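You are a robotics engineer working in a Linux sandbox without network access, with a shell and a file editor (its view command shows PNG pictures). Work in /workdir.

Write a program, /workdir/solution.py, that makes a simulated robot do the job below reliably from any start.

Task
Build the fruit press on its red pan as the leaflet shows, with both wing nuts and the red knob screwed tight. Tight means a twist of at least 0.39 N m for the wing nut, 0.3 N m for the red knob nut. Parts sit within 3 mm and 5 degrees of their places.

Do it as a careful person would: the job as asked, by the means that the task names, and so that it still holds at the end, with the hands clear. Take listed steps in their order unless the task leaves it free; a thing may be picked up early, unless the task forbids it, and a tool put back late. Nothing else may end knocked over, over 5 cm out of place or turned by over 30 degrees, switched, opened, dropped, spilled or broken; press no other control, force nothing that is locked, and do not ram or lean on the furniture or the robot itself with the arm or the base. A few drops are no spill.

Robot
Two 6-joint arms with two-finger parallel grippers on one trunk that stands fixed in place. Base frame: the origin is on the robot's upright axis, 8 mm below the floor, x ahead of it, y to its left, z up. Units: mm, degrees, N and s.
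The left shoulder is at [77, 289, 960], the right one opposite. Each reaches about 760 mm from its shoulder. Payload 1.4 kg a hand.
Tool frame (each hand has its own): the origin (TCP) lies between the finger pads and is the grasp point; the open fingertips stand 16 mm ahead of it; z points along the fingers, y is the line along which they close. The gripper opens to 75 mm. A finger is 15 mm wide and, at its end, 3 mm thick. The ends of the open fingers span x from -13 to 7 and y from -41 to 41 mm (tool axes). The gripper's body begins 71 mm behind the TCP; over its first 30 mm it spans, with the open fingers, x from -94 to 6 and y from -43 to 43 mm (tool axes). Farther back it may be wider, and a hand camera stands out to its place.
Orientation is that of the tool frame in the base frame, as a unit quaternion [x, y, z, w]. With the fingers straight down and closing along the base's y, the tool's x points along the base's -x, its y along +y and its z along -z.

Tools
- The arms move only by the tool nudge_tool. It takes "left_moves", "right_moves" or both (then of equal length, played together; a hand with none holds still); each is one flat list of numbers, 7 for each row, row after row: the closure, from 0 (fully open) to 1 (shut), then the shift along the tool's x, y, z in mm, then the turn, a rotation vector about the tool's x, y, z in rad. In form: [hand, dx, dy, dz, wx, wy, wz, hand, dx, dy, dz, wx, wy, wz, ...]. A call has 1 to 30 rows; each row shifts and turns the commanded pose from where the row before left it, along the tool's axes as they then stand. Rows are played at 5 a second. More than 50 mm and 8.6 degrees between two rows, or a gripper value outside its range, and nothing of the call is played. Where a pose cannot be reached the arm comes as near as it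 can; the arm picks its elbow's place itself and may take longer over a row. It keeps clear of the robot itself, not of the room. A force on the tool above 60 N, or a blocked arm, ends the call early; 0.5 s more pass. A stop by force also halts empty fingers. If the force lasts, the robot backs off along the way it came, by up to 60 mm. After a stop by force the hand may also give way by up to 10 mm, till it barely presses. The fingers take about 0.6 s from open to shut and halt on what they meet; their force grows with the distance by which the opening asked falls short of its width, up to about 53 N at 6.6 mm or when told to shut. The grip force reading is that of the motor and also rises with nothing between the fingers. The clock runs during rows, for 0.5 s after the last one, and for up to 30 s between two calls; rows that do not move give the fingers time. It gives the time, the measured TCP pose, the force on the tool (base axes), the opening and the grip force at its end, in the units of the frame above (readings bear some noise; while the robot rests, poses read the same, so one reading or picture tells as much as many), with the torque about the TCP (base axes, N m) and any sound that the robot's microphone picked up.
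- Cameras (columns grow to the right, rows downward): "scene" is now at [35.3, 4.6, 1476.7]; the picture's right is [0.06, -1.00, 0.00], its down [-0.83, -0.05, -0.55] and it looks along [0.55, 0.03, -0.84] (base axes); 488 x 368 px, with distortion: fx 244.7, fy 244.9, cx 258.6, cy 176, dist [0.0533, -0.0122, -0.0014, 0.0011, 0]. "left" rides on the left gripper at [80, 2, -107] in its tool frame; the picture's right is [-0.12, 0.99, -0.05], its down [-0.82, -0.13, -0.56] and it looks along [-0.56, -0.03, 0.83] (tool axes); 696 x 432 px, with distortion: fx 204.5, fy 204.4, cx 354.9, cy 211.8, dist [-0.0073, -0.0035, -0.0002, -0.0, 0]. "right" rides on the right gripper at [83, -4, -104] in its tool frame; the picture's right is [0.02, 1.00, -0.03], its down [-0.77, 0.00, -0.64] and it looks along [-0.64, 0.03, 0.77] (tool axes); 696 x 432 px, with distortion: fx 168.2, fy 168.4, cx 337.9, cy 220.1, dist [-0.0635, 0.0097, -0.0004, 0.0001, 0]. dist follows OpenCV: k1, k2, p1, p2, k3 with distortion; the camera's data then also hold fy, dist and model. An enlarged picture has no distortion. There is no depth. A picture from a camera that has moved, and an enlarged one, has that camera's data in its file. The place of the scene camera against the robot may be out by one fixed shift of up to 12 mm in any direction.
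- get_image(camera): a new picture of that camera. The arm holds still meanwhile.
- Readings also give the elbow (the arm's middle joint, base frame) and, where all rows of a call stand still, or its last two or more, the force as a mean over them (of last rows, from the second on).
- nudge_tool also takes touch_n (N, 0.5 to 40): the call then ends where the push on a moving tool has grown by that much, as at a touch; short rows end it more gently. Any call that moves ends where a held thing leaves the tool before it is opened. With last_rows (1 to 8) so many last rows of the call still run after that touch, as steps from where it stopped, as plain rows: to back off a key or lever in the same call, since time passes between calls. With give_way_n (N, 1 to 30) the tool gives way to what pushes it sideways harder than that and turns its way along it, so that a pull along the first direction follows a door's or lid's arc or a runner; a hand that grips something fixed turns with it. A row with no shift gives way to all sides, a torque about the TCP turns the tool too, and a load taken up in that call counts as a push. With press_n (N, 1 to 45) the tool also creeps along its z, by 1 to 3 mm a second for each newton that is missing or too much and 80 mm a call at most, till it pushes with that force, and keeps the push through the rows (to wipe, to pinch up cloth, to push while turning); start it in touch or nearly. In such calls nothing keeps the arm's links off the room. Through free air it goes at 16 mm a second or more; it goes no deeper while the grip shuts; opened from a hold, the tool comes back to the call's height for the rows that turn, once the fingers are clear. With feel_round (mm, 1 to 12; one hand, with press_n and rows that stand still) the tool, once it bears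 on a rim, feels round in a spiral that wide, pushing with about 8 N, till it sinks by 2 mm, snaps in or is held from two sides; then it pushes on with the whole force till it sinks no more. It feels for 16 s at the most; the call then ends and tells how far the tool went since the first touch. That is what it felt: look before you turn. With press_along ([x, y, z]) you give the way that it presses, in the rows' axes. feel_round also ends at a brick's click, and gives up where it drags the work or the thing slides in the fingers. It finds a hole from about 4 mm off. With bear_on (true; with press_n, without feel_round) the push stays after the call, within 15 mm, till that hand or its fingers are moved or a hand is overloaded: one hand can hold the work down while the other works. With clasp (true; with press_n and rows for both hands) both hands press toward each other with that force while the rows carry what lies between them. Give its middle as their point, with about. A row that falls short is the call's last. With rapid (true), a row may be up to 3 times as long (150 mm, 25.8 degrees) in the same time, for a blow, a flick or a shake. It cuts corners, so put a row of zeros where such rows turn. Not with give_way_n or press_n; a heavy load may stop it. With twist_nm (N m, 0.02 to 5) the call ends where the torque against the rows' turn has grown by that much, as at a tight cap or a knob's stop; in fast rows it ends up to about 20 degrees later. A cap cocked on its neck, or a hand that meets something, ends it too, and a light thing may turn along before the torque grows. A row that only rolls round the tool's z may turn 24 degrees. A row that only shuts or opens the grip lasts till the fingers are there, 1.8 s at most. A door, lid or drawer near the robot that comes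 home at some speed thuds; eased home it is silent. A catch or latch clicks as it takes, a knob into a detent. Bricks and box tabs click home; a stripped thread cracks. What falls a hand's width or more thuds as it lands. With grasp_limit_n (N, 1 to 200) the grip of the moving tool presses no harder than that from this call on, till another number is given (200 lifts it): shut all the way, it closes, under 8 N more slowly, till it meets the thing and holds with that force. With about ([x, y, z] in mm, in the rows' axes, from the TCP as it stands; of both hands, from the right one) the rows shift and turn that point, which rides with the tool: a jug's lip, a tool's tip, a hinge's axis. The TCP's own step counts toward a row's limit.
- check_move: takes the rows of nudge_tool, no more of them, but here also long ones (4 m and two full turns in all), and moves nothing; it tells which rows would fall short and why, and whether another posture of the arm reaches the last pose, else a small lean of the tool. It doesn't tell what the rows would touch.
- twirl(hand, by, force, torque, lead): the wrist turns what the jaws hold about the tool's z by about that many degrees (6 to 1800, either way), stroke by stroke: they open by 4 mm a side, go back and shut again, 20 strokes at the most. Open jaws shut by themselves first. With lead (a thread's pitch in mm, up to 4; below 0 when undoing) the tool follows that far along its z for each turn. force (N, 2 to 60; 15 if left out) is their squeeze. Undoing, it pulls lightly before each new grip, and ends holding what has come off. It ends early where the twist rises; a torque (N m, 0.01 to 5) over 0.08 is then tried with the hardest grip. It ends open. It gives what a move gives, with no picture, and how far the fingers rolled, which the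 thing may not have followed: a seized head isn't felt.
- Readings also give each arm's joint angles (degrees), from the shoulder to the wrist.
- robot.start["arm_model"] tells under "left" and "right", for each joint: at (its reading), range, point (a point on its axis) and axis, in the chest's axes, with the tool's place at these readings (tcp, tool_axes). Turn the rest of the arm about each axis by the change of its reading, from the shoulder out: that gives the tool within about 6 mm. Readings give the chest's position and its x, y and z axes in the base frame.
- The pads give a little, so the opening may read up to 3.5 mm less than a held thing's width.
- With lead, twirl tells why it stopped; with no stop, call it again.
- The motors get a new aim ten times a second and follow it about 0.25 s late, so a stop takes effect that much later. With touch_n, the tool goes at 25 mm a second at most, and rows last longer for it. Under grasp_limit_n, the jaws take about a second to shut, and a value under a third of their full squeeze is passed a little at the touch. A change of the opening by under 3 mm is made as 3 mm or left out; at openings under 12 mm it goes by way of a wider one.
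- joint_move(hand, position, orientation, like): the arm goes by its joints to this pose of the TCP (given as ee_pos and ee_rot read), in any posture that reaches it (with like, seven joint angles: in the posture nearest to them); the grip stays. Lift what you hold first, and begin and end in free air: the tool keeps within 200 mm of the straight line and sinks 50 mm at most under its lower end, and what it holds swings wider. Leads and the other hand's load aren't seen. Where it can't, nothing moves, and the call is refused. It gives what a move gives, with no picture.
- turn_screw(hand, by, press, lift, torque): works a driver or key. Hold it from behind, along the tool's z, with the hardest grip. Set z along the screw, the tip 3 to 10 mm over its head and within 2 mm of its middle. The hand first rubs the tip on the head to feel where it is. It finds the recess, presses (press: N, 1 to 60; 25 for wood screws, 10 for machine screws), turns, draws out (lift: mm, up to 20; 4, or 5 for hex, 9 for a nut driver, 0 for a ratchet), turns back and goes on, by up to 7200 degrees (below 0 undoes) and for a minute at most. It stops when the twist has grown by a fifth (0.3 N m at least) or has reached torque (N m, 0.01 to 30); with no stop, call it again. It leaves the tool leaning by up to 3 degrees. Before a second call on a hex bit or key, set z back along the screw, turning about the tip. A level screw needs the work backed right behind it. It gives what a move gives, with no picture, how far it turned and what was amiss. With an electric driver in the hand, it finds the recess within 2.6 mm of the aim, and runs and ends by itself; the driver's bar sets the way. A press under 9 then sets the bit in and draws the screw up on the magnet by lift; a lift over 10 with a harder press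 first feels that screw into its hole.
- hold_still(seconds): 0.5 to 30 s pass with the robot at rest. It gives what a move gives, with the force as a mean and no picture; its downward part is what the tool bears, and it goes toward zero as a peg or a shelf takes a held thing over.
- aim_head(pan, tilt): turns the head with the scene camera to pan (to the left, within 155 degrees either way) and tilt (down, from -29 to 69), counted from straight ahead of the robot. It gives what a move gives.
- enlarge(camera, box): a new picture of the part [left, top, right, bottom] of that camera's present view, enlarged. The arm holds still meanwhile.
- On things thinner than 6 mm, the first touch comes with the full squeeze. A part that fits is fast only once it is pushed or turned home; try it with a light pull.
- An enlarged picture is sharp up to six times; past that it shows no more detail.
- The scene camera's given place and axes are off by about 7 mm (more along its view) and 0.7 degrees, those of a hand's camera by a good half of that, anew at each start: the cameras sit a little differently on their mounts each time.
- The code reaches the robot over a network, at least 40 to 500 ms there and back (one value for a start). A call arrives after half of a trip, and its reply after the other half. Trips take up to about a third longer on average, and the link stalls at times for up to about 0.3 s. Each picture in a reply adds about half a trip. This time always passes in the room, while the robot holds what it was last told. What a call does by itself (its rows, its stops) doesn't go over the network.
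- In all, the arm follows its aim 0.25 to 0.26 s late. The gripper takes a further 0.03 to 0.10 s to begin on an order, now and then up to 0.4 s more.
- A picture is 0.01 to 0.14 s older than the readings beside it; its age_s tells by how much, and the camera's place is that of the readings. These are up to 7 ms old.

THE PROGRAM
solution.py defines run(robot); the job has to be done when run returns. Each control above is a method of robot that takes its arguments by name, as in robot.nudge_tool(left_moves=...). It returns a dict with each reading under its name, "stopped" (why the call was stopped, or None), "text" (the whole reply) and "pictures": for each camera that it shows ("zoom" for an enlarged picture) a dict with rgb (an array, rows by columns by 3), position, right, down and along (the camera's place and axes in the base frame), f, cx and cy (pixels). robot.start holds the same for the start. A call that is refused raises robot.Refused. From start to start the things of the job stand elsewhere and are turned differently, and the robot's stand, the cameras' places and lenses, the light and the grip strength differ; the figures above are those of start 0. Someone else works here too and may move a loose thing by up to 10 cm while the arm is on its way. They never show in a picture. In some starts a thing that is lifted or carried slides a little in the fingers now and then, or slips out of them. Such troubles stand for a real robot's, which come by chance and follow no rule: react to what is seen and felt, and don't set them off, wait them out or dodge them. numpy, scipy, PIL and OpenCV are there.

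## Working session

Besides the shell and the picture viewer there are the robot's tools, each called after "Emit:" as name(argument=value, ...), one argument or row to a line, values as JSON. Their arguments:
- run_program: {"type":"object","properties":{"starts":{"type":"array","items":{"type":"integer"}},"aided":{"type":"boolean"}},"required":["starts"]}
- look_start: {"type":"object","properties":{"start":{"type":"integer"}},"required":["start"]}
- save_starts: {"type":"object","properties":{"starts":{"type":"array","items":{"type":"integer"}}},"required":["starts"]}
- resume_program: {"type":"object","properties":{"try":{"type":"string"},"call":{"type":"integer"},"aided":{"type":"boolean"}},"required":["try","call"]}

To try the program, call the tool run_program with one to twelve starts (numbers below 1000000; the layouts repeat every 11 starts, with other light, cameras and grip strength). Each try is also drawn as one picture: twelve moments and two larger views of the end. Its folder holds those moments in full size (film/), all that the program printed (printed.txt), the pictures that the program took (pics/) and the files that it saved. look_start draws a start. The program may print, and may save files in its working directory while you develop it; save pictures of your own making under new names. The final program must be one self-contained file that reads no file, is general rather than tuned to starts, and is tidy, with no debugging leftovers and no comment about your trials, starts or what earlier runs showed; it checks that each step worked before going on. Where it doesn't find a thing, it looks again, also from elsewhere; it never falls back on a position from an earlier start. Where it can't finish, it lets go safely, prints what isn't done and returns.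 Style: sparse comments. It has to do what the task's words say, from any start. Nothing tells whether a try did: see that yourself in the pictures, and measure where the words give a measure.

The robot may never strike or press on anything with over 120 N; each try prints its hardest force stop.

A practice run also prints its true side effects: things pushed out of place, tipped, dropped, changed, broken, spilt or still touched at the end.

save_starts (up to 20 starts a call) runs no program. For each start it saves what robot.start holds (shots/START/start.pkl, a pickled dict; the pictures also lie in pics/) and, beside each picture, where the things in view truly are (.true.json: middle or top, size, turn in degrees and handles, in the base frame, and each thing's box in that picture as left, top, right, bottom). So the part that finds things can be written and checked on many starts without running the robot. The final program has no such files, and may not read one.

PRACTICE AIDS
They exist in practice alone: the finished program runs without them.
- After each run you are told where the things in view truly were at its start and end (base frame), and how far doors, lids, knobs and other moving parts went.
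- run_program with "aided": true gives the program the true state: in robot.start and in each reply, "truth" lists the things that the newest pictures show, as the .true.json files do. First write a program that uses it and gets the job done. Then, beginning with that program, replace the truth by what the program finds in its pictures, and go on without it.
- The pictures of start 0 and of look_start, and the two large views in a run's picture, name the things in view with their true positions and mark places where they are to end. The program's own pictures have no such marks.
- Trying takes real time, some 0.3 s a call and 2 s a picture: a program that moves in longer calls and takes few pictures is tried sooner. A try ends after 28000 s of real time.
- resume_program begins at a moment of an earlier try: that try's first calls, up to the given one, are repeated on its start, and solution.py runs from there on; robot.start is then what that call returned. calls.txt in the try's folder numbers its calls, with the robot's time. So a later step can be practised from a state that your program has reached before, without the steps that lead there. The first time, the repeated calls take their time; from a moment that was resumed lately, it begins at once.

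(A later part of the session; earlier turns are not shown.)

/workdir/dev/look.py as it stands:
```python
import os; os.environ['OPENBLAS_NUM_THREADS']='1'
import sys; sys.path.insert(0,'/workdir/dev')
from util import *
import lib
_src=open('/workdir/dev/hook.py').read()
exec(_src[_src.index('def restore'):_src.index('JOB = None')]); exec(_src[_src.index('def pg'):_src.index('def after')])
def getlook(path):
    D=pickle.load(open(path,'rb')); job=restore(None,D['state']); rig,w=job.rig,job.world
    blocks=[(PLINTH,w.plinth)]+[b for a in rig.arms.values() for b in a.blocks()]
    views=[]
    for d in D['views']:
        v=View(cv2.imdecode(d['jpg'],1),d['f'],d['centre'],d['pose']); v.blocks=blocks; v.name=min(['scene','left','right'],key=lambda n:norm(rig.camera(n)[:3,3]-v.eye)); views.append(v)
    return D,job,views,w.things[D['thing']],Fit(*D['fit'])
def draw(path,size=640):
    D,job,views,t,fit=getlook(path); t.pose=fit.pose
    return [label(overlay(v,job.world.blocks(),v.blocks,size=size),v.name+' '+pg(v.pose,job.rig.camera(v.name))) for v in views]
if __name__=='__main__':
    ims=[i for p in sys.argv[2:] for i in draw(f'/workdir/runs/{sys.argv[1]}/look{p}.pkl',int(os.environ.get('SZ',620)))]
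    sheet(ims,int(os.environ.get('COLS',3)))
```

```bash
cd /workdir && awk '/SCREW/{c++} c>=1' runs/031_start11/log.txt | cut -c1-140 | grep -v "STROKE F\|w 5[0-9]\.\| pan \[\|anchor\|standing\|STATE\|descended\|TROUBLE" | head -90
```

```text
 627  1085  1294 SCREW nut right [ 52.5 -20.   70. ]
 639  1112  1311   SEATED nut q0.68 s0.9 [-0.4 -0.5  3.2][0.5 0.3 3.1]
 644  1124  1323     swing -20 [ 0.6 -1.2  4.4][ 0.1 -0.5 -0.7] [ 0.8  0.3 -0.7] tw 0.04 w 41.6 H [1.5 0.5 0. ]
 646  1132  1338     swing -20 [-1.2  0.4 -4.3][ 0.2  0.8 -0.6] [-1.1  0.1  0.6] tw 0.01 w 17.6 H [1.5 0.5 0. ]
 648  1141  1354     swing -20 [-0.3  0.2  0.6][ 0.  -0.1 -0.2] [ 1.1  0.4 -0.4] tw 0.00 w 41.2 H [1.5 0.5 0. ]
 650  1150  1372     swing -20 [-0.1 -0.3  0.4][-0.1  0.1  0. ] [ 1.3 -0.6 -0.3] tw 0.04 w 17.6 H [1.5 0.5 0. ]
 652  1159  1388     swing -20 [ 0.1 -0.1  0.8][-0.   0.1 -0.1] [-0.7 -0.9 -0.8] tw 0.05 w 41.2 H [1.5 0.5 0. ]
 654  1168  1405     swing -20 [ 0.7 -0.1  0.3][-0.  -0.2 -0.2] [-0.4 -0.2 -1.7] tw 0.03 w 17.6 H [1.5 0.5 0. ]
 657  1169  1410   SEATED nut q0.60 s0.9 [ 0.4 -0.3  1.5][  -0.6    0.4 -101.2]
 659  1180  1424     swing -20 [ 0.5 -0.4 -0.1][-0.2  0.1 -0. ] [-1.3 -1.3  0.5] tw 0.00 w 41.2 H [1.5 0.5 0. ]
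 661  1189  1442     swing -20 [-0.5  0.3  1. ][-0. -0.  0.] [-1.6  0.4  0.2] tw 0.04 w 17.6 H [1.5 0.5 0. ]
 663  1198  1460     swing -20 [-0.9  0.4  1. ][ 0.1  0.2 -0.3] [ 0.7 -0.4 -0.1] tw 0.06 w 41.2 H [1.5 0.5 0. ]
 665  1207  1480     swing -20 [0.6 0.1 0.7][-0.2 -0.  -0.3] [-0.7 -0.9 -0.2] tw 0.06 w 17.6 H [1.5 0.5 0. ]
 667  1216  1498     swing -20 [-0.6  0.2  1.1][-0.2  0.1 -0.1] [-0.9 -0.9  0.2] tw 0.02 w 41.2 H [1.5 0.5 0. ]
 669  1225  1518     swing -20 [ 0.4 -0.2 -0.8][-0.   0.4  0.1] [ 0.2 -0.4  1.1] tw 0.05 w 17.6 H [1.5 0.5 0. ]
 672  1226  1523   SEATED nut q0.56 s0.9 [0.3 0.6 0.1][-1.1  2.  79. ]
 674  1236  1545     swing -20 [-0.5  0.3  1.3][ 0.1  0.3 -0.2] [ 1.   0.3 -0.3] tw 0.06 w 41.2 H [1.5 0.5 0. ]
 676  1245  1571     swing -20 [-0.5  0.2  2.1][-0.1  0.4 -0.2] [-0.5 -0.2 -0.9] tw 0.02 w 17.6 H [1.5 0.5 0. ]
 678  1253  1587   !! nudge_tool stopped in row 8 (right hand): the torque grew by the amount asked; the commanded pose is now the measured 
 678  1253  1587     swing -20 [0. 0. 0.][0. 0. 0.] [ 1.  -0.2 -0.5] tw 0.03 w 41.2 H [ 1.4  0.4 -0. ]
 681  1258  1604     swing 21 [0.5 0.2 0.4][ 0.  -0.  -1.4] [ 0.6 -0.3 -2.3] tw 0.24 w 41.2 H [0.1 0.4 0.1]
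 682  1260  1611     swing 10 [0.3 0.2 0.8][ 0.6 -0.3 -1.8] [-0.7 -1.2 -0.8] tw 0.26 w 41.2 H [0.1 0.4 0.1]
 683  1262  1617     swing -1 [1.3 0.1 0.5][ 1.4 -0.4 -2.2] [-0.3 -1.3 -0.1] tw 0.24 w 41.2 H [0.1 0.5 0.1]
 684  1264  1625   !! nudge_tool stopped in row 6 (right hand): the held thing left the tool; the commanded pose is now the measured one ['s
 684  1264  1625     swing -13 [0. 0. 0.][0. 0. 0.] [2.4 2.6 0.9] tw -0.26 w 24.8 H [-0.1  0.6  0.1]
 686  1265  1632   !! nudge_tool stopped in row 1 (right hand): the held thing left the tool; the commanded pose is now the measured one ['s
 704  1278  1658 SCREW nut right [ 52.5 -20.   70. ]
 713  1301  1675   SEATED nut q0.60 s1.4 [-0.7  0.  -1.1][ 0.6  0.5 20.8]
 719  1315  1685   !! nudge_tool stopped in row 3 (right hand): the torque grew by the amount asked; the commanded pose is now the measured 
 719  1315  1685     swing -20 [0. 0. 0.][0. 0. 0.] [-0.6 -0.3  1.8] tw 0.00 w 41.2 H [0.7 0.3 0.1]
 722  1320  1699     swing 2 [1.3 0.  0.3][ 1.4 -0.5 -3.2] [ 1.2 -0.9  0. ] tw 0.36 w 41.2 H [0.  0.5 0.1]
 723  1321  1705     swing -6 [ 3.1 -0.1 -0.1][ 1.3 -0.7 -2.2] [ 0.6 -0.1  0.4] tw 0.20 w 40.8 H [0.  0.4 0.1]
 724  1323  1711   !! nudge_tool stopped in row 4 (right hand): the held thing left the tool; the commanded pose is now the measured one ['s
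 724  1323  1711     swing -17 [0. 0. 0.][0. 0. 0.] [-0.6  1.6  2. ] tw -0.14 w 8.4 H [-0.1  0.6  0. ]
 746  1340  1746     PRESS MOVED [565.5  78.5 766.1] 83.2
 746  1340  1747 SCREW nut right [ 52.5 -15.   75. ]
 755  1364  1764   SEATED nut q0.64 s1.3 [-0.5  0.  -1.1][ 0.4  0.2 31.6]
 760  1375  1773   !! nudge_tool stopped in row 4 (right hand): the torque grew by the amount asked; the commanded pose is now the measured 
 760  1375  1773     swing -15 [0. 0. 0.][0. 0. 0.] [ 0.2 -1.5  1.1] tw 0.01 w 41.6 H [0.7 0.  0.1]
 763  1380  1789     swing 12 [ 0.6 -0.1  2.1][ 0.3 -0.3 -2.3] [ 0.9 -0.9 -0.4] tw 0.27 w 41.6 H [-0.1  0.   0. ]
 764  1382  1796     swing 2 [ 0.5 -0.4  2.3][ 1.  -0.5 -2.7] [ 0.6 -0.2 -0.2] tw 0.34 w 41.6 H [0.  0.1 0. ]
 765  1384  1803     swing -6 [ 2.7 -0.7  2.3][ 1.1 -0.8 -1.8] [-0.4 -0.5 -0.2] tw 0.25 w 41.2 H [0.  0.1 0. ]
 766  1385  1808   !! nudge_tool stopped in row 4 (right hand): the held thing left the tool; the commanded pose is now the measured one ['s
 766  1385  1808     swing -15 [0. 0. 0.][0. 0. 0.] [0.2 5.  1.8] tw -0.09 w 0.0 H [-0.   0.1 -0.1]
 786  1399  1837 SCREW nut right [ 52.5 -15.   75. ]
 798  1428  1858   SEATED nut q0.60 s1.1 [-0.8  0.1 -1. ][ 1.   0.2 18.3]
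 806  1444  1869   !! nudge_tool stopped in row 3 (right hand): the torque grew by the amount asked; the commanded pose is now the measured 
 806  1444  1869     swing -15 [0. 0. 0.][0. 0. 0.] [-0.2  0.4  1.5] tw -0.05 w 41.6 H [ 1.6  0.1 -0.1]
 809  1448  1883     swing -0 [ 0.8 -0.6  0.7][ 1.3 -0.3 -2.5] [ 1.3 -0.7 -0.2] tw 0.21 w 41.2 H [ 0.3  0.1 -0.1]
 810  1450  1890   !! nudge_tool stopped in row 5 (right hand): the held thing left the tool; the commanded pose is now the measured one ['s
 810  1450  1890     swing -12 [0. 0. 0.][0. 0. 0.] [-0.6  0.   0.5] tw 0.05 w 0.0 H [-0.2  0.2 -0.3]
 830  1465  1920 SCREW nut right [ 52.5 -15.   75. ]
 839  1489  1936   SEATED nut q0.61 s1.2 [-0.6 -0.2 -1. ][ 0.5 -0.4 18.9]
 846  1502  1946   !! nudge_tool stopped in row 3 (right hand): the torque grew by the amount asked; the commanded pose is now the measured 
 846  1502  1946     swing -15 [0. 0. 0.][0. 0. 0.] [-0.3  0.4  0.9] tw -0.01 w 41.6 H [ 0.9 -0.4 -0.2]
 849  1507  1960     swing -0 [0.8 0.3 2.4][ 0.8 -0.8 -2.4] [ 0.8 -0.7  0.5] tw 0.28 w 41.6 H [-0.  -0.3 -0.2]
 850  1509  1966     swing -10 [ 3.2 -0.1  2.2][ 1.4 -1.3 -2.3] [-1.1 -0.3  1.3] tw 0.34 w 41.2 H [-0.  -0.3 -0.2]
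 851  1510  1971   !! nudge_tool stopped in row 3 (right hand): the held thing left the tool; the commanded pose is now the measured one ['s
 851  1510  1971     swing -15 [0. 0. 0.][0. 0. 0.] [ 0.9  1.3 -0.3] tw -0.01 w 0.0 H [-0.1 -0.1 -0.4]
 851  1510  1971 Traceback (most recent call last):
  File "solution.py", line 2505, in run
    for seat in P.order(todo): job.persist(lambda: finish(job,P,seat))
                               ~~~~~~~~~~~^^^^^^^^^^^^^^^^^^^^^^^^^^^^
  File "solution.py", line 2202, in persist
    return step()
  File "solution.py", line 2505, in <lambda>
    for seat in P.order(todo): job.persist(lambda: finish(job,P,seat))
                                                   ~~~~~~^^^^^^^^^^^^
  File "solution.py", line 2341, in finish
    Screwing(job, next(thing for thing in job.world.things if thing.seat is seat)).run()
    ~~~~~~~~~~~~~~~~~~~~~~~~~~~~~~~~~~~~~~~~~~~~~~~~~~~~~~~~~~~~~~~~~~~~~~~~~~~~~~~~~~^^
  File "solution.py", line 2380, in new
    r = old(s, *a, **k); fn(s, r, *a); return r
  File "solution.py", line 2380, in new
    r = old(s, *a, **k); fn(s, r, *a); return r
  File "solution.py", line 2325, in run
    tight, felt = self.stroke(), self.gripped()
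                  ~~~~~~~~~~~^^
  File "solution.py", line 2380, in new
    r = old(s, *a, **k); fn(s, r, *a); return r
  File "solution.py", line 2312, in stroke
    tight = self.snug and self.tighten()
                          ~~~~~~~~~~~~^^
  File "solution.py", line 2380, in new
    r = old(s, *a, **k); fn(s, r, *a); return r
  File "solution.py", line 2301, in tighten
    self.job.check(self.swing(max(self.sweep.low, self.azimuth - np.clip(missing / 2, 0.06, 0.2)), 3))
    ~~~~~~~~~~~~~~^^^^^^^^^^^^^^^^^^^^^^^^^^^^^^^^^^^^^^^^^^^^^^^^^^^^^^^^^^^^^^^^^^^^^^^^^^^^^^^^^^^^
  File "solution.py", line 1982, in check
    raise Trouble(f"the arm was stopped ({stopped})")
```

```bash
cd /workdir && for r in 031_start21 029_start16 029_start17 031_start20; do echo $r; awk '/SCREW/{c++} c>=1' runs/$r/log.txt | grep "SCREW\|tw 0\.[1-9]\|STROKE True\|torque grew" | sed -e 's/\[[^]]*\]\[[^]]*\] \[[^]]*\]//; s/ H .*//; s/nudge_tool.*//' | cut -c18- | head -42 | tr -s ' ' | tr '\n' '|' | sed 's/swing//g; s/tw//g'; echo; done; grep -h gripper_force -r runs/031_start11/calls.txt | head -3; sed -n 680,684p runs/031_start11/calls.txt | cut -c1-300
```

```text
031_start21
SCREW nut left [ 30. 300. 390.]|  300  0.11 w 17.8| !! |  311  0.21 w 17.8|  300  0.64 w 17.8|  379  0.53 w 42.0|  375  0.67 w 42.0|  371  0.70 w 42.0| STROKE True [-0.3 -0.4 -0.7][ 0. 0. 23.7]|SCREW nut right [ 60. -10. 80.]| !! |  37  0.20 w 42.0|  25  0.34 w 42.0|  17  0.30 w 42.0|  7  0.39 w 42.0|  -1  0.49 w 42.0|  -5  0.56 w 42.0|  -9  0.49 w 42.3|  -10  0.54 w 42.3|  69  0.43 w 18.5|  63  0.42 w 18.5|  56  0.75 w 18.5|  60  0.17 w 18.5| STROKE True [ 2.5 3.2 -1.6][ 0. 0. -21.]|SCREW knob right [75. 10. 80.]| !! |  52  0.16 w 29.0|  41  0.32 w 29.0|  35  0.38 w 29.0|  30  0.38 w 29.0|  26  0.35 w 29.0|  20  0.31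 w 29.0|  14  0.32 w 29.0|  10  0.34 w 29.0|  69  0.32 w 28.7|  62  0.53 w 28.7|  59  0.66 w 28.7|  63  0.12 w 28.7| STROKE True [ 1.6 3. -0.4][ 0. 0. 76.1]|
029_start16
SCREW nut right [ 22.5 -40. 50. ]| !! |  -4  0.32 w 18.7|  -13  0.39 w 18.7|  -19  0.59 w 18.7|  -23  0.68 w 18.7| STROKE True [0.2 1.9 0.4][ 0. 0. 61.4]|SCREW nut left [ 45. 270. 360.]| !! |  270  0.10 w 43.9| !! |  347  0.22 w 18.7|  335  0.45 w 18.7|  330  0.68 w 18.7| STROKE True [ 0.4 0.5 -0.5][ 0. 0. 52.7]|SCREW knob right [ 52.5 -40. 80. ]| !! |  38  0.16 w 30.5|  27  0.33 w 30.5|  22  0.44 w 30.5|  19  0.47 w 30.5|  15  0.51 w 30.2|  12  0.54 w 30.2| STROKE True [0.8 0.9 0.1][ 0. 0. 51.9]|
029_start17
SCREW nut right [ 15. -40. 50.]| !! |  -40  0.27 w 44.5|  39  0.55 w 19.1|  35  0.58 w 19.1|  32  0.69 w 19.1| STROKE True [-1.6 -2.2 -2.4][ -0. 0. -65.7]|SCREW nut left [ 22.5 275. 365. ]| !! |  328  0.24 w 44.6|  317  0.45 w 44.6|  311  0.54 w 44.6|  307  0.67 w 44.6| STROKE True [0.6 0.7 1. ][ -0. 0. -62.]|SCREW knob right [30. -5. 85.]| !! |  45  0.25 w 30.2|  37  0.39 w 30.2|  32  0.50 w 30.2|  29  0.59 w 30.2| STROKE True [ 0.1 -0.3 0.6][ 0. 0. 35.7]|
031_start20
SCREW nut left [ 15. 305. 395.]| !! |  328  0.31 w 17.6|  319  0.42 w 17.6|  312  0.53 w 17.7|  309  0.52 w 17.8|  305  0.48 w 18.1|  309  0.52 w 17.8|  305  0.50 w 18.0|  305  0.46 w 18.0|  384  0.11 w 38.9|SCREW nut left [ 15. 305. 395.]| !! |  327  0.31 w 17.6|  318  0.43 w 17.6|  313  0.54 w 17.7|  309  0.57 w 17.7|  306  0.46 w 18.0|  305  0.47 w 18.0|SCREW nut left [ 15. 305. 395.]| !! |  327  0.32 w 17.6|  318  0.42 w 17.6|  313  0.57 w 17.7|  309  0.54 w 17.8|  306  0.48 w 18.0|  305  0.48 w 18.0|SCREW nut left [ 15. 305. 395.]| !! |  326  0.43 w 17.6|  321  0.45 w 17.6|  316  0.49 w 17.6|  312  0.54 w 17.7|  309  0.53 w 17.8|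  305  0.47 w 18.0|  305  0.48 w 18.0|  384  0.11 w 38.9|SCREW nut left [ 15. 305. 395.]| !! |  326  0.31 w 17.6|  317  0.48 w 17.6|  313  0.54 w 17.6|
680 1255.6 s nudge_tool
681 1257.6 s nudge_tool
682 1259.6 s nudge_tool
683 1261.6 s nudge_tool
684 1263.6 s nudge_tool
```

```bash
cd /workdir && awk '/SCREW/{c++} c>=2' runs/031_start21/log.txt | cut -c1-140 | grep "SCREW\|tw 0\.[1-9]\|STROKE True\|torque grew\|SEATED\|PRESS\| pan " | head -60; grep -c . runs/031_start11/log.txt; grep "in_hand" runs/031_start11/log.txt | tail -3
```

```text
 683  1302  1700 SCREW nut right [ 60. -10.  80.]
 692  1322  1714   SEATED nut q0.62 s1.4 [-0.6  0.4  4.8][  -0.8    2.3 -178.5]
 692  1322  1714     pan [([550.0, 130.0, 840.0], -97.0)]
 710  1380  1815   SEATED nut q0.57 s0.9 [ 0.4 -0.1  3.2][-1.2  0.3 87.2]
 710  1380  1815     pan [([549.0, 130.0, 840.0], -97.0)]
 725  1437  1931   SEATED nut q0.64 s0.9 [ 0.2 -0.2  1.2][-0.9  0.8 86.3]
 725  1437  1931     pan [([549.0, 130.0, 840.0], -97.0)]
 740  1494  2059   SEATED nut q0.56 s0.9 [-0.2 -0.2 -1.2][-1.4 -0.9 82.5]
 740  1494  2059     pan [([549.0, 130.0, 840.0], -97.0)]
 742  1503  2074   !! nudge_tool stopped in row 7 (right hand): the torque grew by the amount asked; the commanded pose is now the measured 
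 745  1508  2090     swing 37 [-0.3 -0.5 -0.4][-0.2  0.1 -1.6] [ 1.3 -0.1 -0.1] tw 0.20 w 42.0 H [0.  1.  0.1]
 746  1510  2098     swing 25 [ 0.3 -0.7 -0.3][-0.3  0.2 -2. ] [ 1.  -0.5 -0.9] tw 0.34 w 42.0 H [0.1 0.9 0.2]
 747  1511  2106     swing 17 [ 0.5 -0.7 -0.1][-0.2 -0.2 -2.4] [ 0.1 -0.9  0.2] tw 0.30 w 42.0 H [0.1 0.9 0.3]
 748  1513  2113     swing 7 [ 0.8 -0.7 -0.5][-0.2 -0.6 -2.5] [ 0.4 -1.7  0. ] tw 0.39 w 42.0 H [0.1 0.9 0.3]
 749  1515  2121     swing -1 [ 1.5 -1.  -0.5][-0.2 -1.1 -2.8] [ 0.3 -2.6 -0.4] tw 0.49 w 42.0 H [-0.1  0.8  0.6]
 750  1517  2129     swing -5 [ 2.6 -1.4 -0.8][-0.3 -1.4 -2.6] [ 0.4 -3.   0.5] tw 0.56 w 42.0 H [-0.2  0.6  0.8]
 751  1518  2136     swing -9 [ 2.8 -1.4 -0.9][-0.4 -1.6 -2.9] [ 1.3 -1.6 -0.4] tw 0.49 w 42.3 H [-0.2  0.4  0.8]
 752  1520  2143     swing -10 [ 3.3 -1.8 -0.5][-0.4 -2.1 -2.7] [-1.6 -2.1  0.4] tw 0.54 w 42.3 H [-0.5 -0.2  1. ]
 756  1528  2173     swing 69 [ 1.5 -2.7 -0.7][-0.8  0.6 -2.5] [ 1.4 -1.1  1.1] tw 0.43 w 18.5 H [ 0.3 -0.3  0.7]
 757  1530  2179     swing 63 [ 1.  -3.3 -0.7][-0.6  0.8 -2.4] [2.  0.2 0.3] tw 0.42 w 18.5 H [ 0.3 -0.2  0.7]
 758  1532  2185     swing 56 [ 3.9 -2.7 -0.5][-0.6  0.4 -3.7] [ 1.2 -1.8  1.4] tw 0.75 w 18.5 H [ 0.  -0.5  1.3]
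 759  1533  2189     swing 60 [ 1.8 -2.3 -0. ][-0.6  0.2 -0.7] [-4.7 -3.6  0.4] tw 0.17 w 18.5 H [ 0.2 -0.4  1.3]
 759  1533  2189   STROKE True [ 2.5  3.2 -1.6][  0.   0. -21.]
 762  1534  2197     PRESS MOVED [553.  130.8 769.8] 80.6
 762  1534  2198   SEATED nut q0.57 s0.9 [ 0.3 -0.6 -0.6][ 0.4 -0.7  3.3]
 762  1534  2198     pan [([547.0, 130.0, 840.0], -99.0)]
 790  1583  2259     PRESS MOVED [552.9 129.9 768.4] 80.8
 790  1583  2260   SEATED handle q0.59 s2.6 [ 0.  -0.3 -0.8][-0.  -0.1 -0. ]
 812  1602  2284     PRESS MOVED [552.  130.6 769.6] 80.8
 836  1660  2346   SEATED knob q0.54 s2.9 [-0.5 -0.1  5.8][-0.2 -0.3  0. ]
 836  1660  2346 SCREW knob right [75. 10. 80.]
 845  1678  2358   SEATED knob q0.46 s1.4 [-0.7 -0.1  5.7][-0.1 -0.4 -0. ]
 845  1678  2358     pan [([547.0, 130.0, 840.0], -99.0)]
 863  1730  2468   SEATED knob q0.50 s0.8 [-0.7  0.1  4. ][ -0.5   1.2 -57.1]
 863  1730  2468     pan [([546.0, 130.0, 840.0], -99.0)]
 878  1778  2585   SEATED knob q0.52 s0.8 [-0.7 -0.   2.5][0.9 0.1 0. ]
 878  1778  2585     pan [([546.0, 130.0, 840.0], -99.0)]
 893  1825  2709   SEATED knob q0.49 s0.7 [-0.4 -0.9  1.6][ 0.2 -0.1  0. ]
 893  1825  2709     pan [([546.0, 129.0, 840.0], -99.0)]
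 908  1872  2823   SEATED knob q0.42 s0.6 [-0.3 -1.1  0.4][ -0.9   2.2 -59.3]
 908  1872  2823     pan [([546.0, 129.0, 840.0], -99.0)]
 914  1895  2869   !! nudge_tool stopped in row 5 (right hand): the torque grew by the amount asked; the commanded pose is now the measured 
 917  1900  2885     swing 52 [-0.  -0.3 -1.3][-0.2  0.3 -1.2] [ 0.7 -0.1  0.5] tw 0.16 w 29.0 H [0.8 0.6 0.1]
 918  1902  2893     swing 41 [ 0.  -0.4 -1.1][-0.2  0.3 -1.6] [-1.1 -3.4  0.4] tw 0.32 w 29.0 H [0.7 0.6 0.1]
 919  1903  2899     swing 35 [ 0.2 -0.3 -0.8][-0.   0.1 -1.8] [ 2.2  0.9 -0.3] tw 0.38 w 29.0 H [0.7 0.6 0.1]
 920  1905  2906     swing 30 [ 0.4 -0.2 -1. ][ 0.  -0.1 -2. ] [2.1 1.3 0.1] tw 0.38 w 29.0 H [0.8 0.6 0.2]
 921  1906  2913     swing 26 [ 0.6 -0.1 -0.8][ 0.1 -0.3 -2.1] [ 3.   0.6 -0.4] tw 0.35 w 29.0 H [0.7 0.5 0.2]
 922  1908  2921     swing 20 [ 0.8 -0.4 -0.9][ 0.1 -0.2 -2.4] [ 2.6 -0.3 -0.1] tw 0.31 w 29.0 H [0.5 0.3 0.4]
 923  1910  2928     swing 14 [ 1.  -0.4 -1. ][ 0.3 -0.8 -2.4] [ 0.9 -1.  -0.7] tw 0.32 w 29.0 H [0.4 0.4 0.5]
 924  1911  2935     swing 10 [ 0.7 -0.4 -0.8][ 0.6 -0.8 -2.5] [ 2.3 -1.4  0.8] tw 0.34 w 29.0 H [0.4 0.3 0.5]
 928  1920  2966     swing 69 [ 3.7 -1.1 -1.8][-0.8  0.8 -3.3] [-0.6 -2.4  1.4] tw 0.32 w 28.7 H [-0.1 -0.1  1.5]
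 929  1921  2973     swing 62 [ 4.7 -0.5 -1.9][-0.6  0.8 -4.3] [-1.3 -3.4  1.9] tw 0.53 w 28.7 H [-0.1 -0.5  1.8]
 930  1923  2980     swing 59 [ 5.5 -0.4 -1.8][-0.4  0.5 -4.3] [-1.3 -5.2  1.8] tw 0.66 w 28.7 H [-0.2 -1.   2. ]
 931  1924  2984     swing 63 [ 1.   0.9 -1.9][-0.3  0.5 -1.2] [-1.9 -2.4  0.8] tw 0.12 w 28.7 H [ 0.3 -0.7  1.8]
 931  1924  2984   STROKE True [ 1.6  3.  -0.4][ 0.   0.  76.1]
 934  1925  2991     PRESS MOVED [547.3 128.6 769.6] 77.8
 934  1925  2992   SEATED knob q0.42 s0.5 [-0.8 -0.4 -0.1][ 1.7 -0.6  0. ]
 934  1925  2992     pan [([542.0, 128.0, 840.0], -102.0)]
495
 569   991  1183     in_hand q0.67 s1.8 [ 1.  -1.3 -0.5][-0.5  2.3  0.4]
 593  1029  1230     in_hand q0.58 s2.5 [0.6 0.  0.7][-0.1  0.2 -0.5]
 618  1073  1277     in_hand q0.56 s1.8 [ 0.9 -0.5 -0.2][ 1.8 -0.4  0.3]
```

```bash
cd /workdir && ls runs/031_start11 | grep look | tail -30 | tr '\n' ' '; SZ=600 python3 dev/look.py 031_start11 672_seat 854_end
```

```text
look519_stand.pkl look527_hand.pkl look536_seat.pkl look540_stand.pkl look549_hand.pkl look560_stand.pkl look569_hand.pkl look581_seat.pkl look585_stand.pkl look593_hand.pkl look604_seat.pkl look610_stand.pkl look618_hand.pkl look627_seat.pkl look639_seat.pkl look657_seat.pkl look66_stand.pkl look672_seat.pkl look704_stand.pkl look713_seat.pkl look746_stand.pkl look74_hand.pkl look755_seat.pkl look786_stand.pkl look798_seat.pkl look830_stand.pkl look839_seat.pkl look854_end.pkl look88_seat.pkl look92_stand.pkl 
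```

View /workdir/tmp/a.png

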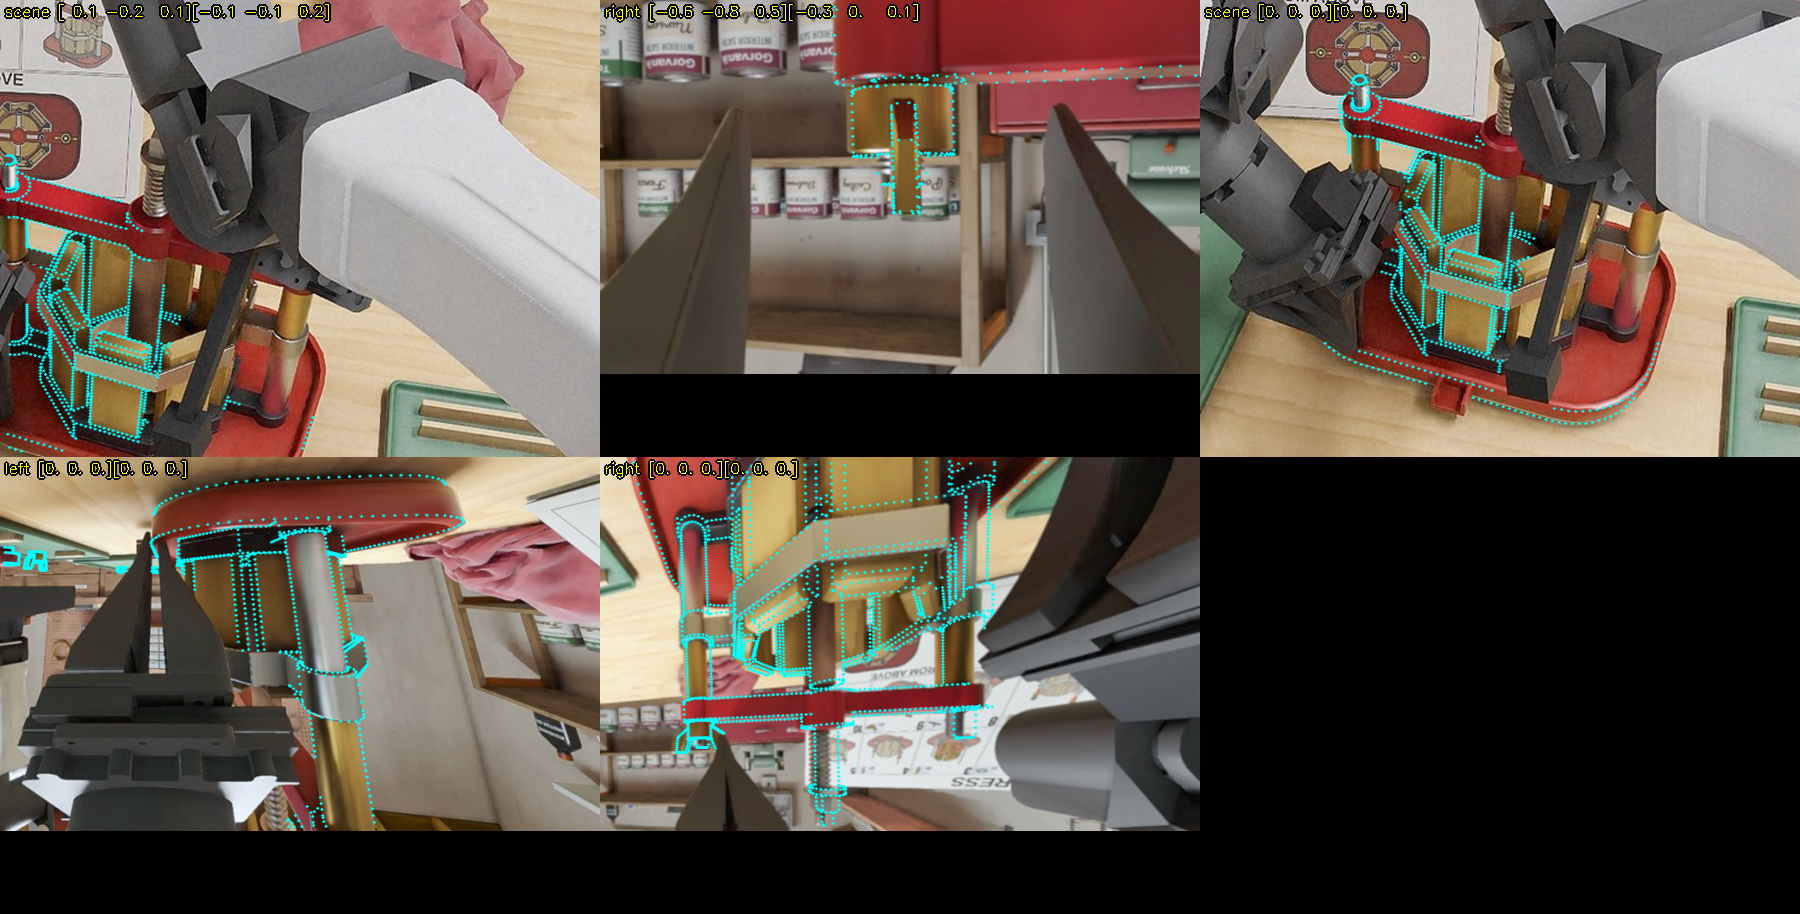

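```bash
cd /workdir && wc -l src/*.py && cat src/screw.py
```

```text
   253 src/arm.py
   187 src/fit.py
    13 src/head.py
   349 src/job.py
   133 src/kin.py
    24 src/main.py
   419 src/plan.py
   128 src/screw.py
   144 src/shapes.py
   157 src/solid.py
   290 src/survey.py
   260 src/view.py
  2357 total


PITCH, MOST_TURNS = 1.25, 10
TIGHT = {"nut": 0.62, "knob": 0.52}
SNUG = 0.15
QUARTER = np.pi / 2


class Screwing:
    """One hand holds the pan while the other turns a nut down, stroke by stroke."""

    def __init__(self, job, thing):
        self.job, self.world, self.thing = job, job.world, thing
        self.holder, self.rim, self.sweep = share_out(job.rig, job.world, thing)
        self.arm = self.sweep.arm
        self.grasps = [grasp_at(hold, self.sweep.tilt, job.world.size) for hold in TURNING_HOLDS[thing.kind]]
        self.azimuth, self.grasp = self.next_grip()
        self.gape, self.idle, self.snug = self.grasps[-1].width + GAPE, [0.0], False

    def next_grip(self):
        """Where the next stroke begins; a wing nut is taken by its hub or, a quarter turn on, by its wing tips."""
        if self.thing.kind != "nut":
            return self.sweep.high, self.grasps[0]
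        quarters, rest = divmod(self.sweep.high + 0.08 - yaw_of(self.thing.pose), QUARTER)
        return self.sweep.high - max(rest - 0.08, 0), self.grasps[int(quarters) % 2]

    def tool(self):
        return upright(self.thing.at, self.azimuth) @ self.grasp.tool

    def swing(self, azimuth, rest=1, **options):
        """Swings the hand round the nut."""
        arm, angle, axis = self.arm, azimuth - self.azimuth, pose(self.thing.at)
        self.azimuth = azimuth
        back = lambda s: axis @ upright([0, 0, 0], (s - 1) * angle) @ inv(axis) @ self.tool()
        stray = gap(arm.goal, back(0))
        arm.goal = self.tool()
        return arm.run(arm.rows(lambda s: arm.joints_for(nudged(back(s), (1 - s) * stray)), turn=0.128), rest, **options)

    def follow(self):
        """The shut jaws tell where the nut is and how far it has turned."""
        tool = self.arm.tool()
        across = unit(tool[:3, 1] * [1, 1, 0])
        return (apply(tool, PAD) - self.thing.at) @ across * across, wrap(np.arctan2(-across[0], across[1]) - self.azimuth)

    def twist(self):
        arm = self.arm
        return arm.torque[2] + np.cross(arm.tool()[:3, 3] - self.thing.at, arm.force)[2] / 1000

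    def tightness(self):
        return self.twist() - np.clip(np.median(self.idle), 0, 0.2)

    def look(self):
        fit = self.job.eyes.seated(self.thing, self.thing.seat.place, ("scene", self.arm.hand))
        if fit.quality > 0.3:
            self.thing.pose = upright(fit.pose[:3, 3], yaw_of(fit.pose))
        return fit.quality > 0.3

    def take_places(self):
        """Puts one pair of open fingers astride the pan's rim and the other around the nut."""
        job, holder, arm, rim = self.job, self.holder, self.arm, self.world.pan.pose @ self.rim
        job.withdraw(arm)
        holder.open_to(RIM_GAPE)
        job.travel(holder, raised(rim, 25))
        job.descend(holder, rim, 25)
        arm.open_to(self.gape)
        job.travel(arm, raised(self.tool(), 28))
        self.look()
        job.descend(arm, self.tool(), 22)

    def leave(self):
        job, holder, arm = self.job, self.holder, self.arm
        job.check(arm.glide(drawn_in(arm, raised(arm.goal, [35]))[0], 10))
        job.travel(arm, lookout(arm, self.world))
        job.check(holder.glide(raised(holder.goal, 25), 10, opening=RIM_GAPE))

    def gripped(self):
        return abs(self.arm.width + 0.5 - self.grasp.width) < 3.5

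    def run_down(self):
        """Turns the nut to the end of the stroke; tells whether it began to bind."""
        if self.swing(self.sweep.low, 2, opening=0, twist_nm=0.25):
            self.azimuth += self.follow()[1]
            return True
        self.idle.append(self.twist())
        return self.tightness() > SNUG

    def tighten(self):
        """Holds the pan and turns on by small steps, to the end of the stroke at most; tells whether the nut is tight."""
        if self.holder.closure < 1:
            self.holder.open_to(0, 1)
        if not 1.5 < self.holder.width < 9:
            raise Trouble("the fingers have missed the pan's rim")
        self.arm.open_to(0, 1)
        missing = TIGHT[self.thing.kind]
        while self.gripped() and missing > 0 and self.azimuth > self.sweep.low:
            self.job.check(self.swing(max(self.sweep.low, self.azimuth - np.clip(missing / 2, 0.06, 0.2)), 3))
            missing = TIGHT[self.thing.kind] - self.tightness()
        return missing <= 0

    def stroke(self):
        """Takes the nut anew and turns it; tells whether it is tight."""
        thing = self.thing
        start, self.grasp = self.next_grip()
        self.job.check(self.swing(start, opening=self.gape))
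        self.arm.trim()
        self.snug = self.snug or self.run_down()
        tight = self.snug and self.tighten()
        self.snug = self.snug and self.tightness() > SNUG / 2
        shift, lag = self.follow()
        self.azimuth, self.arm.goal = self.azimuth + lag, self.arm.tool()
        angle, sure = self.azimuth - start, self.gripped()
        thing.pose = nudged(thing.pose, sure * np.r_[0.7 * shift + UP * PITCH * angle / (2 * np.pi), 0, 0, angle])
        if self.snug:
            self.swing(self.azimuth)
        return tight and sure

    def run(self):
        self.take_places()
        for count in range(1, int(MOST_TURNS * 2 * np.pi / (self.sweep.high - self.sweep.low))):
            tight, felt = self.stroke(), self.gripped()
            if tight or not felt or count % 6 == 0:
                self.arm.open_to(self.gape, 1)
                if not self.look() and not felt:
                    self.world.things.remove(self.thing)
                    raise Trouble(f"the {self.thing.kind} is gone from its thread")
            if tight and self.world.proud(self.thing, self.thing.seat) < 3:
                return self.leave()
        raise Trouble(f"the {self.thing.kind} doesn't get tight")
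```

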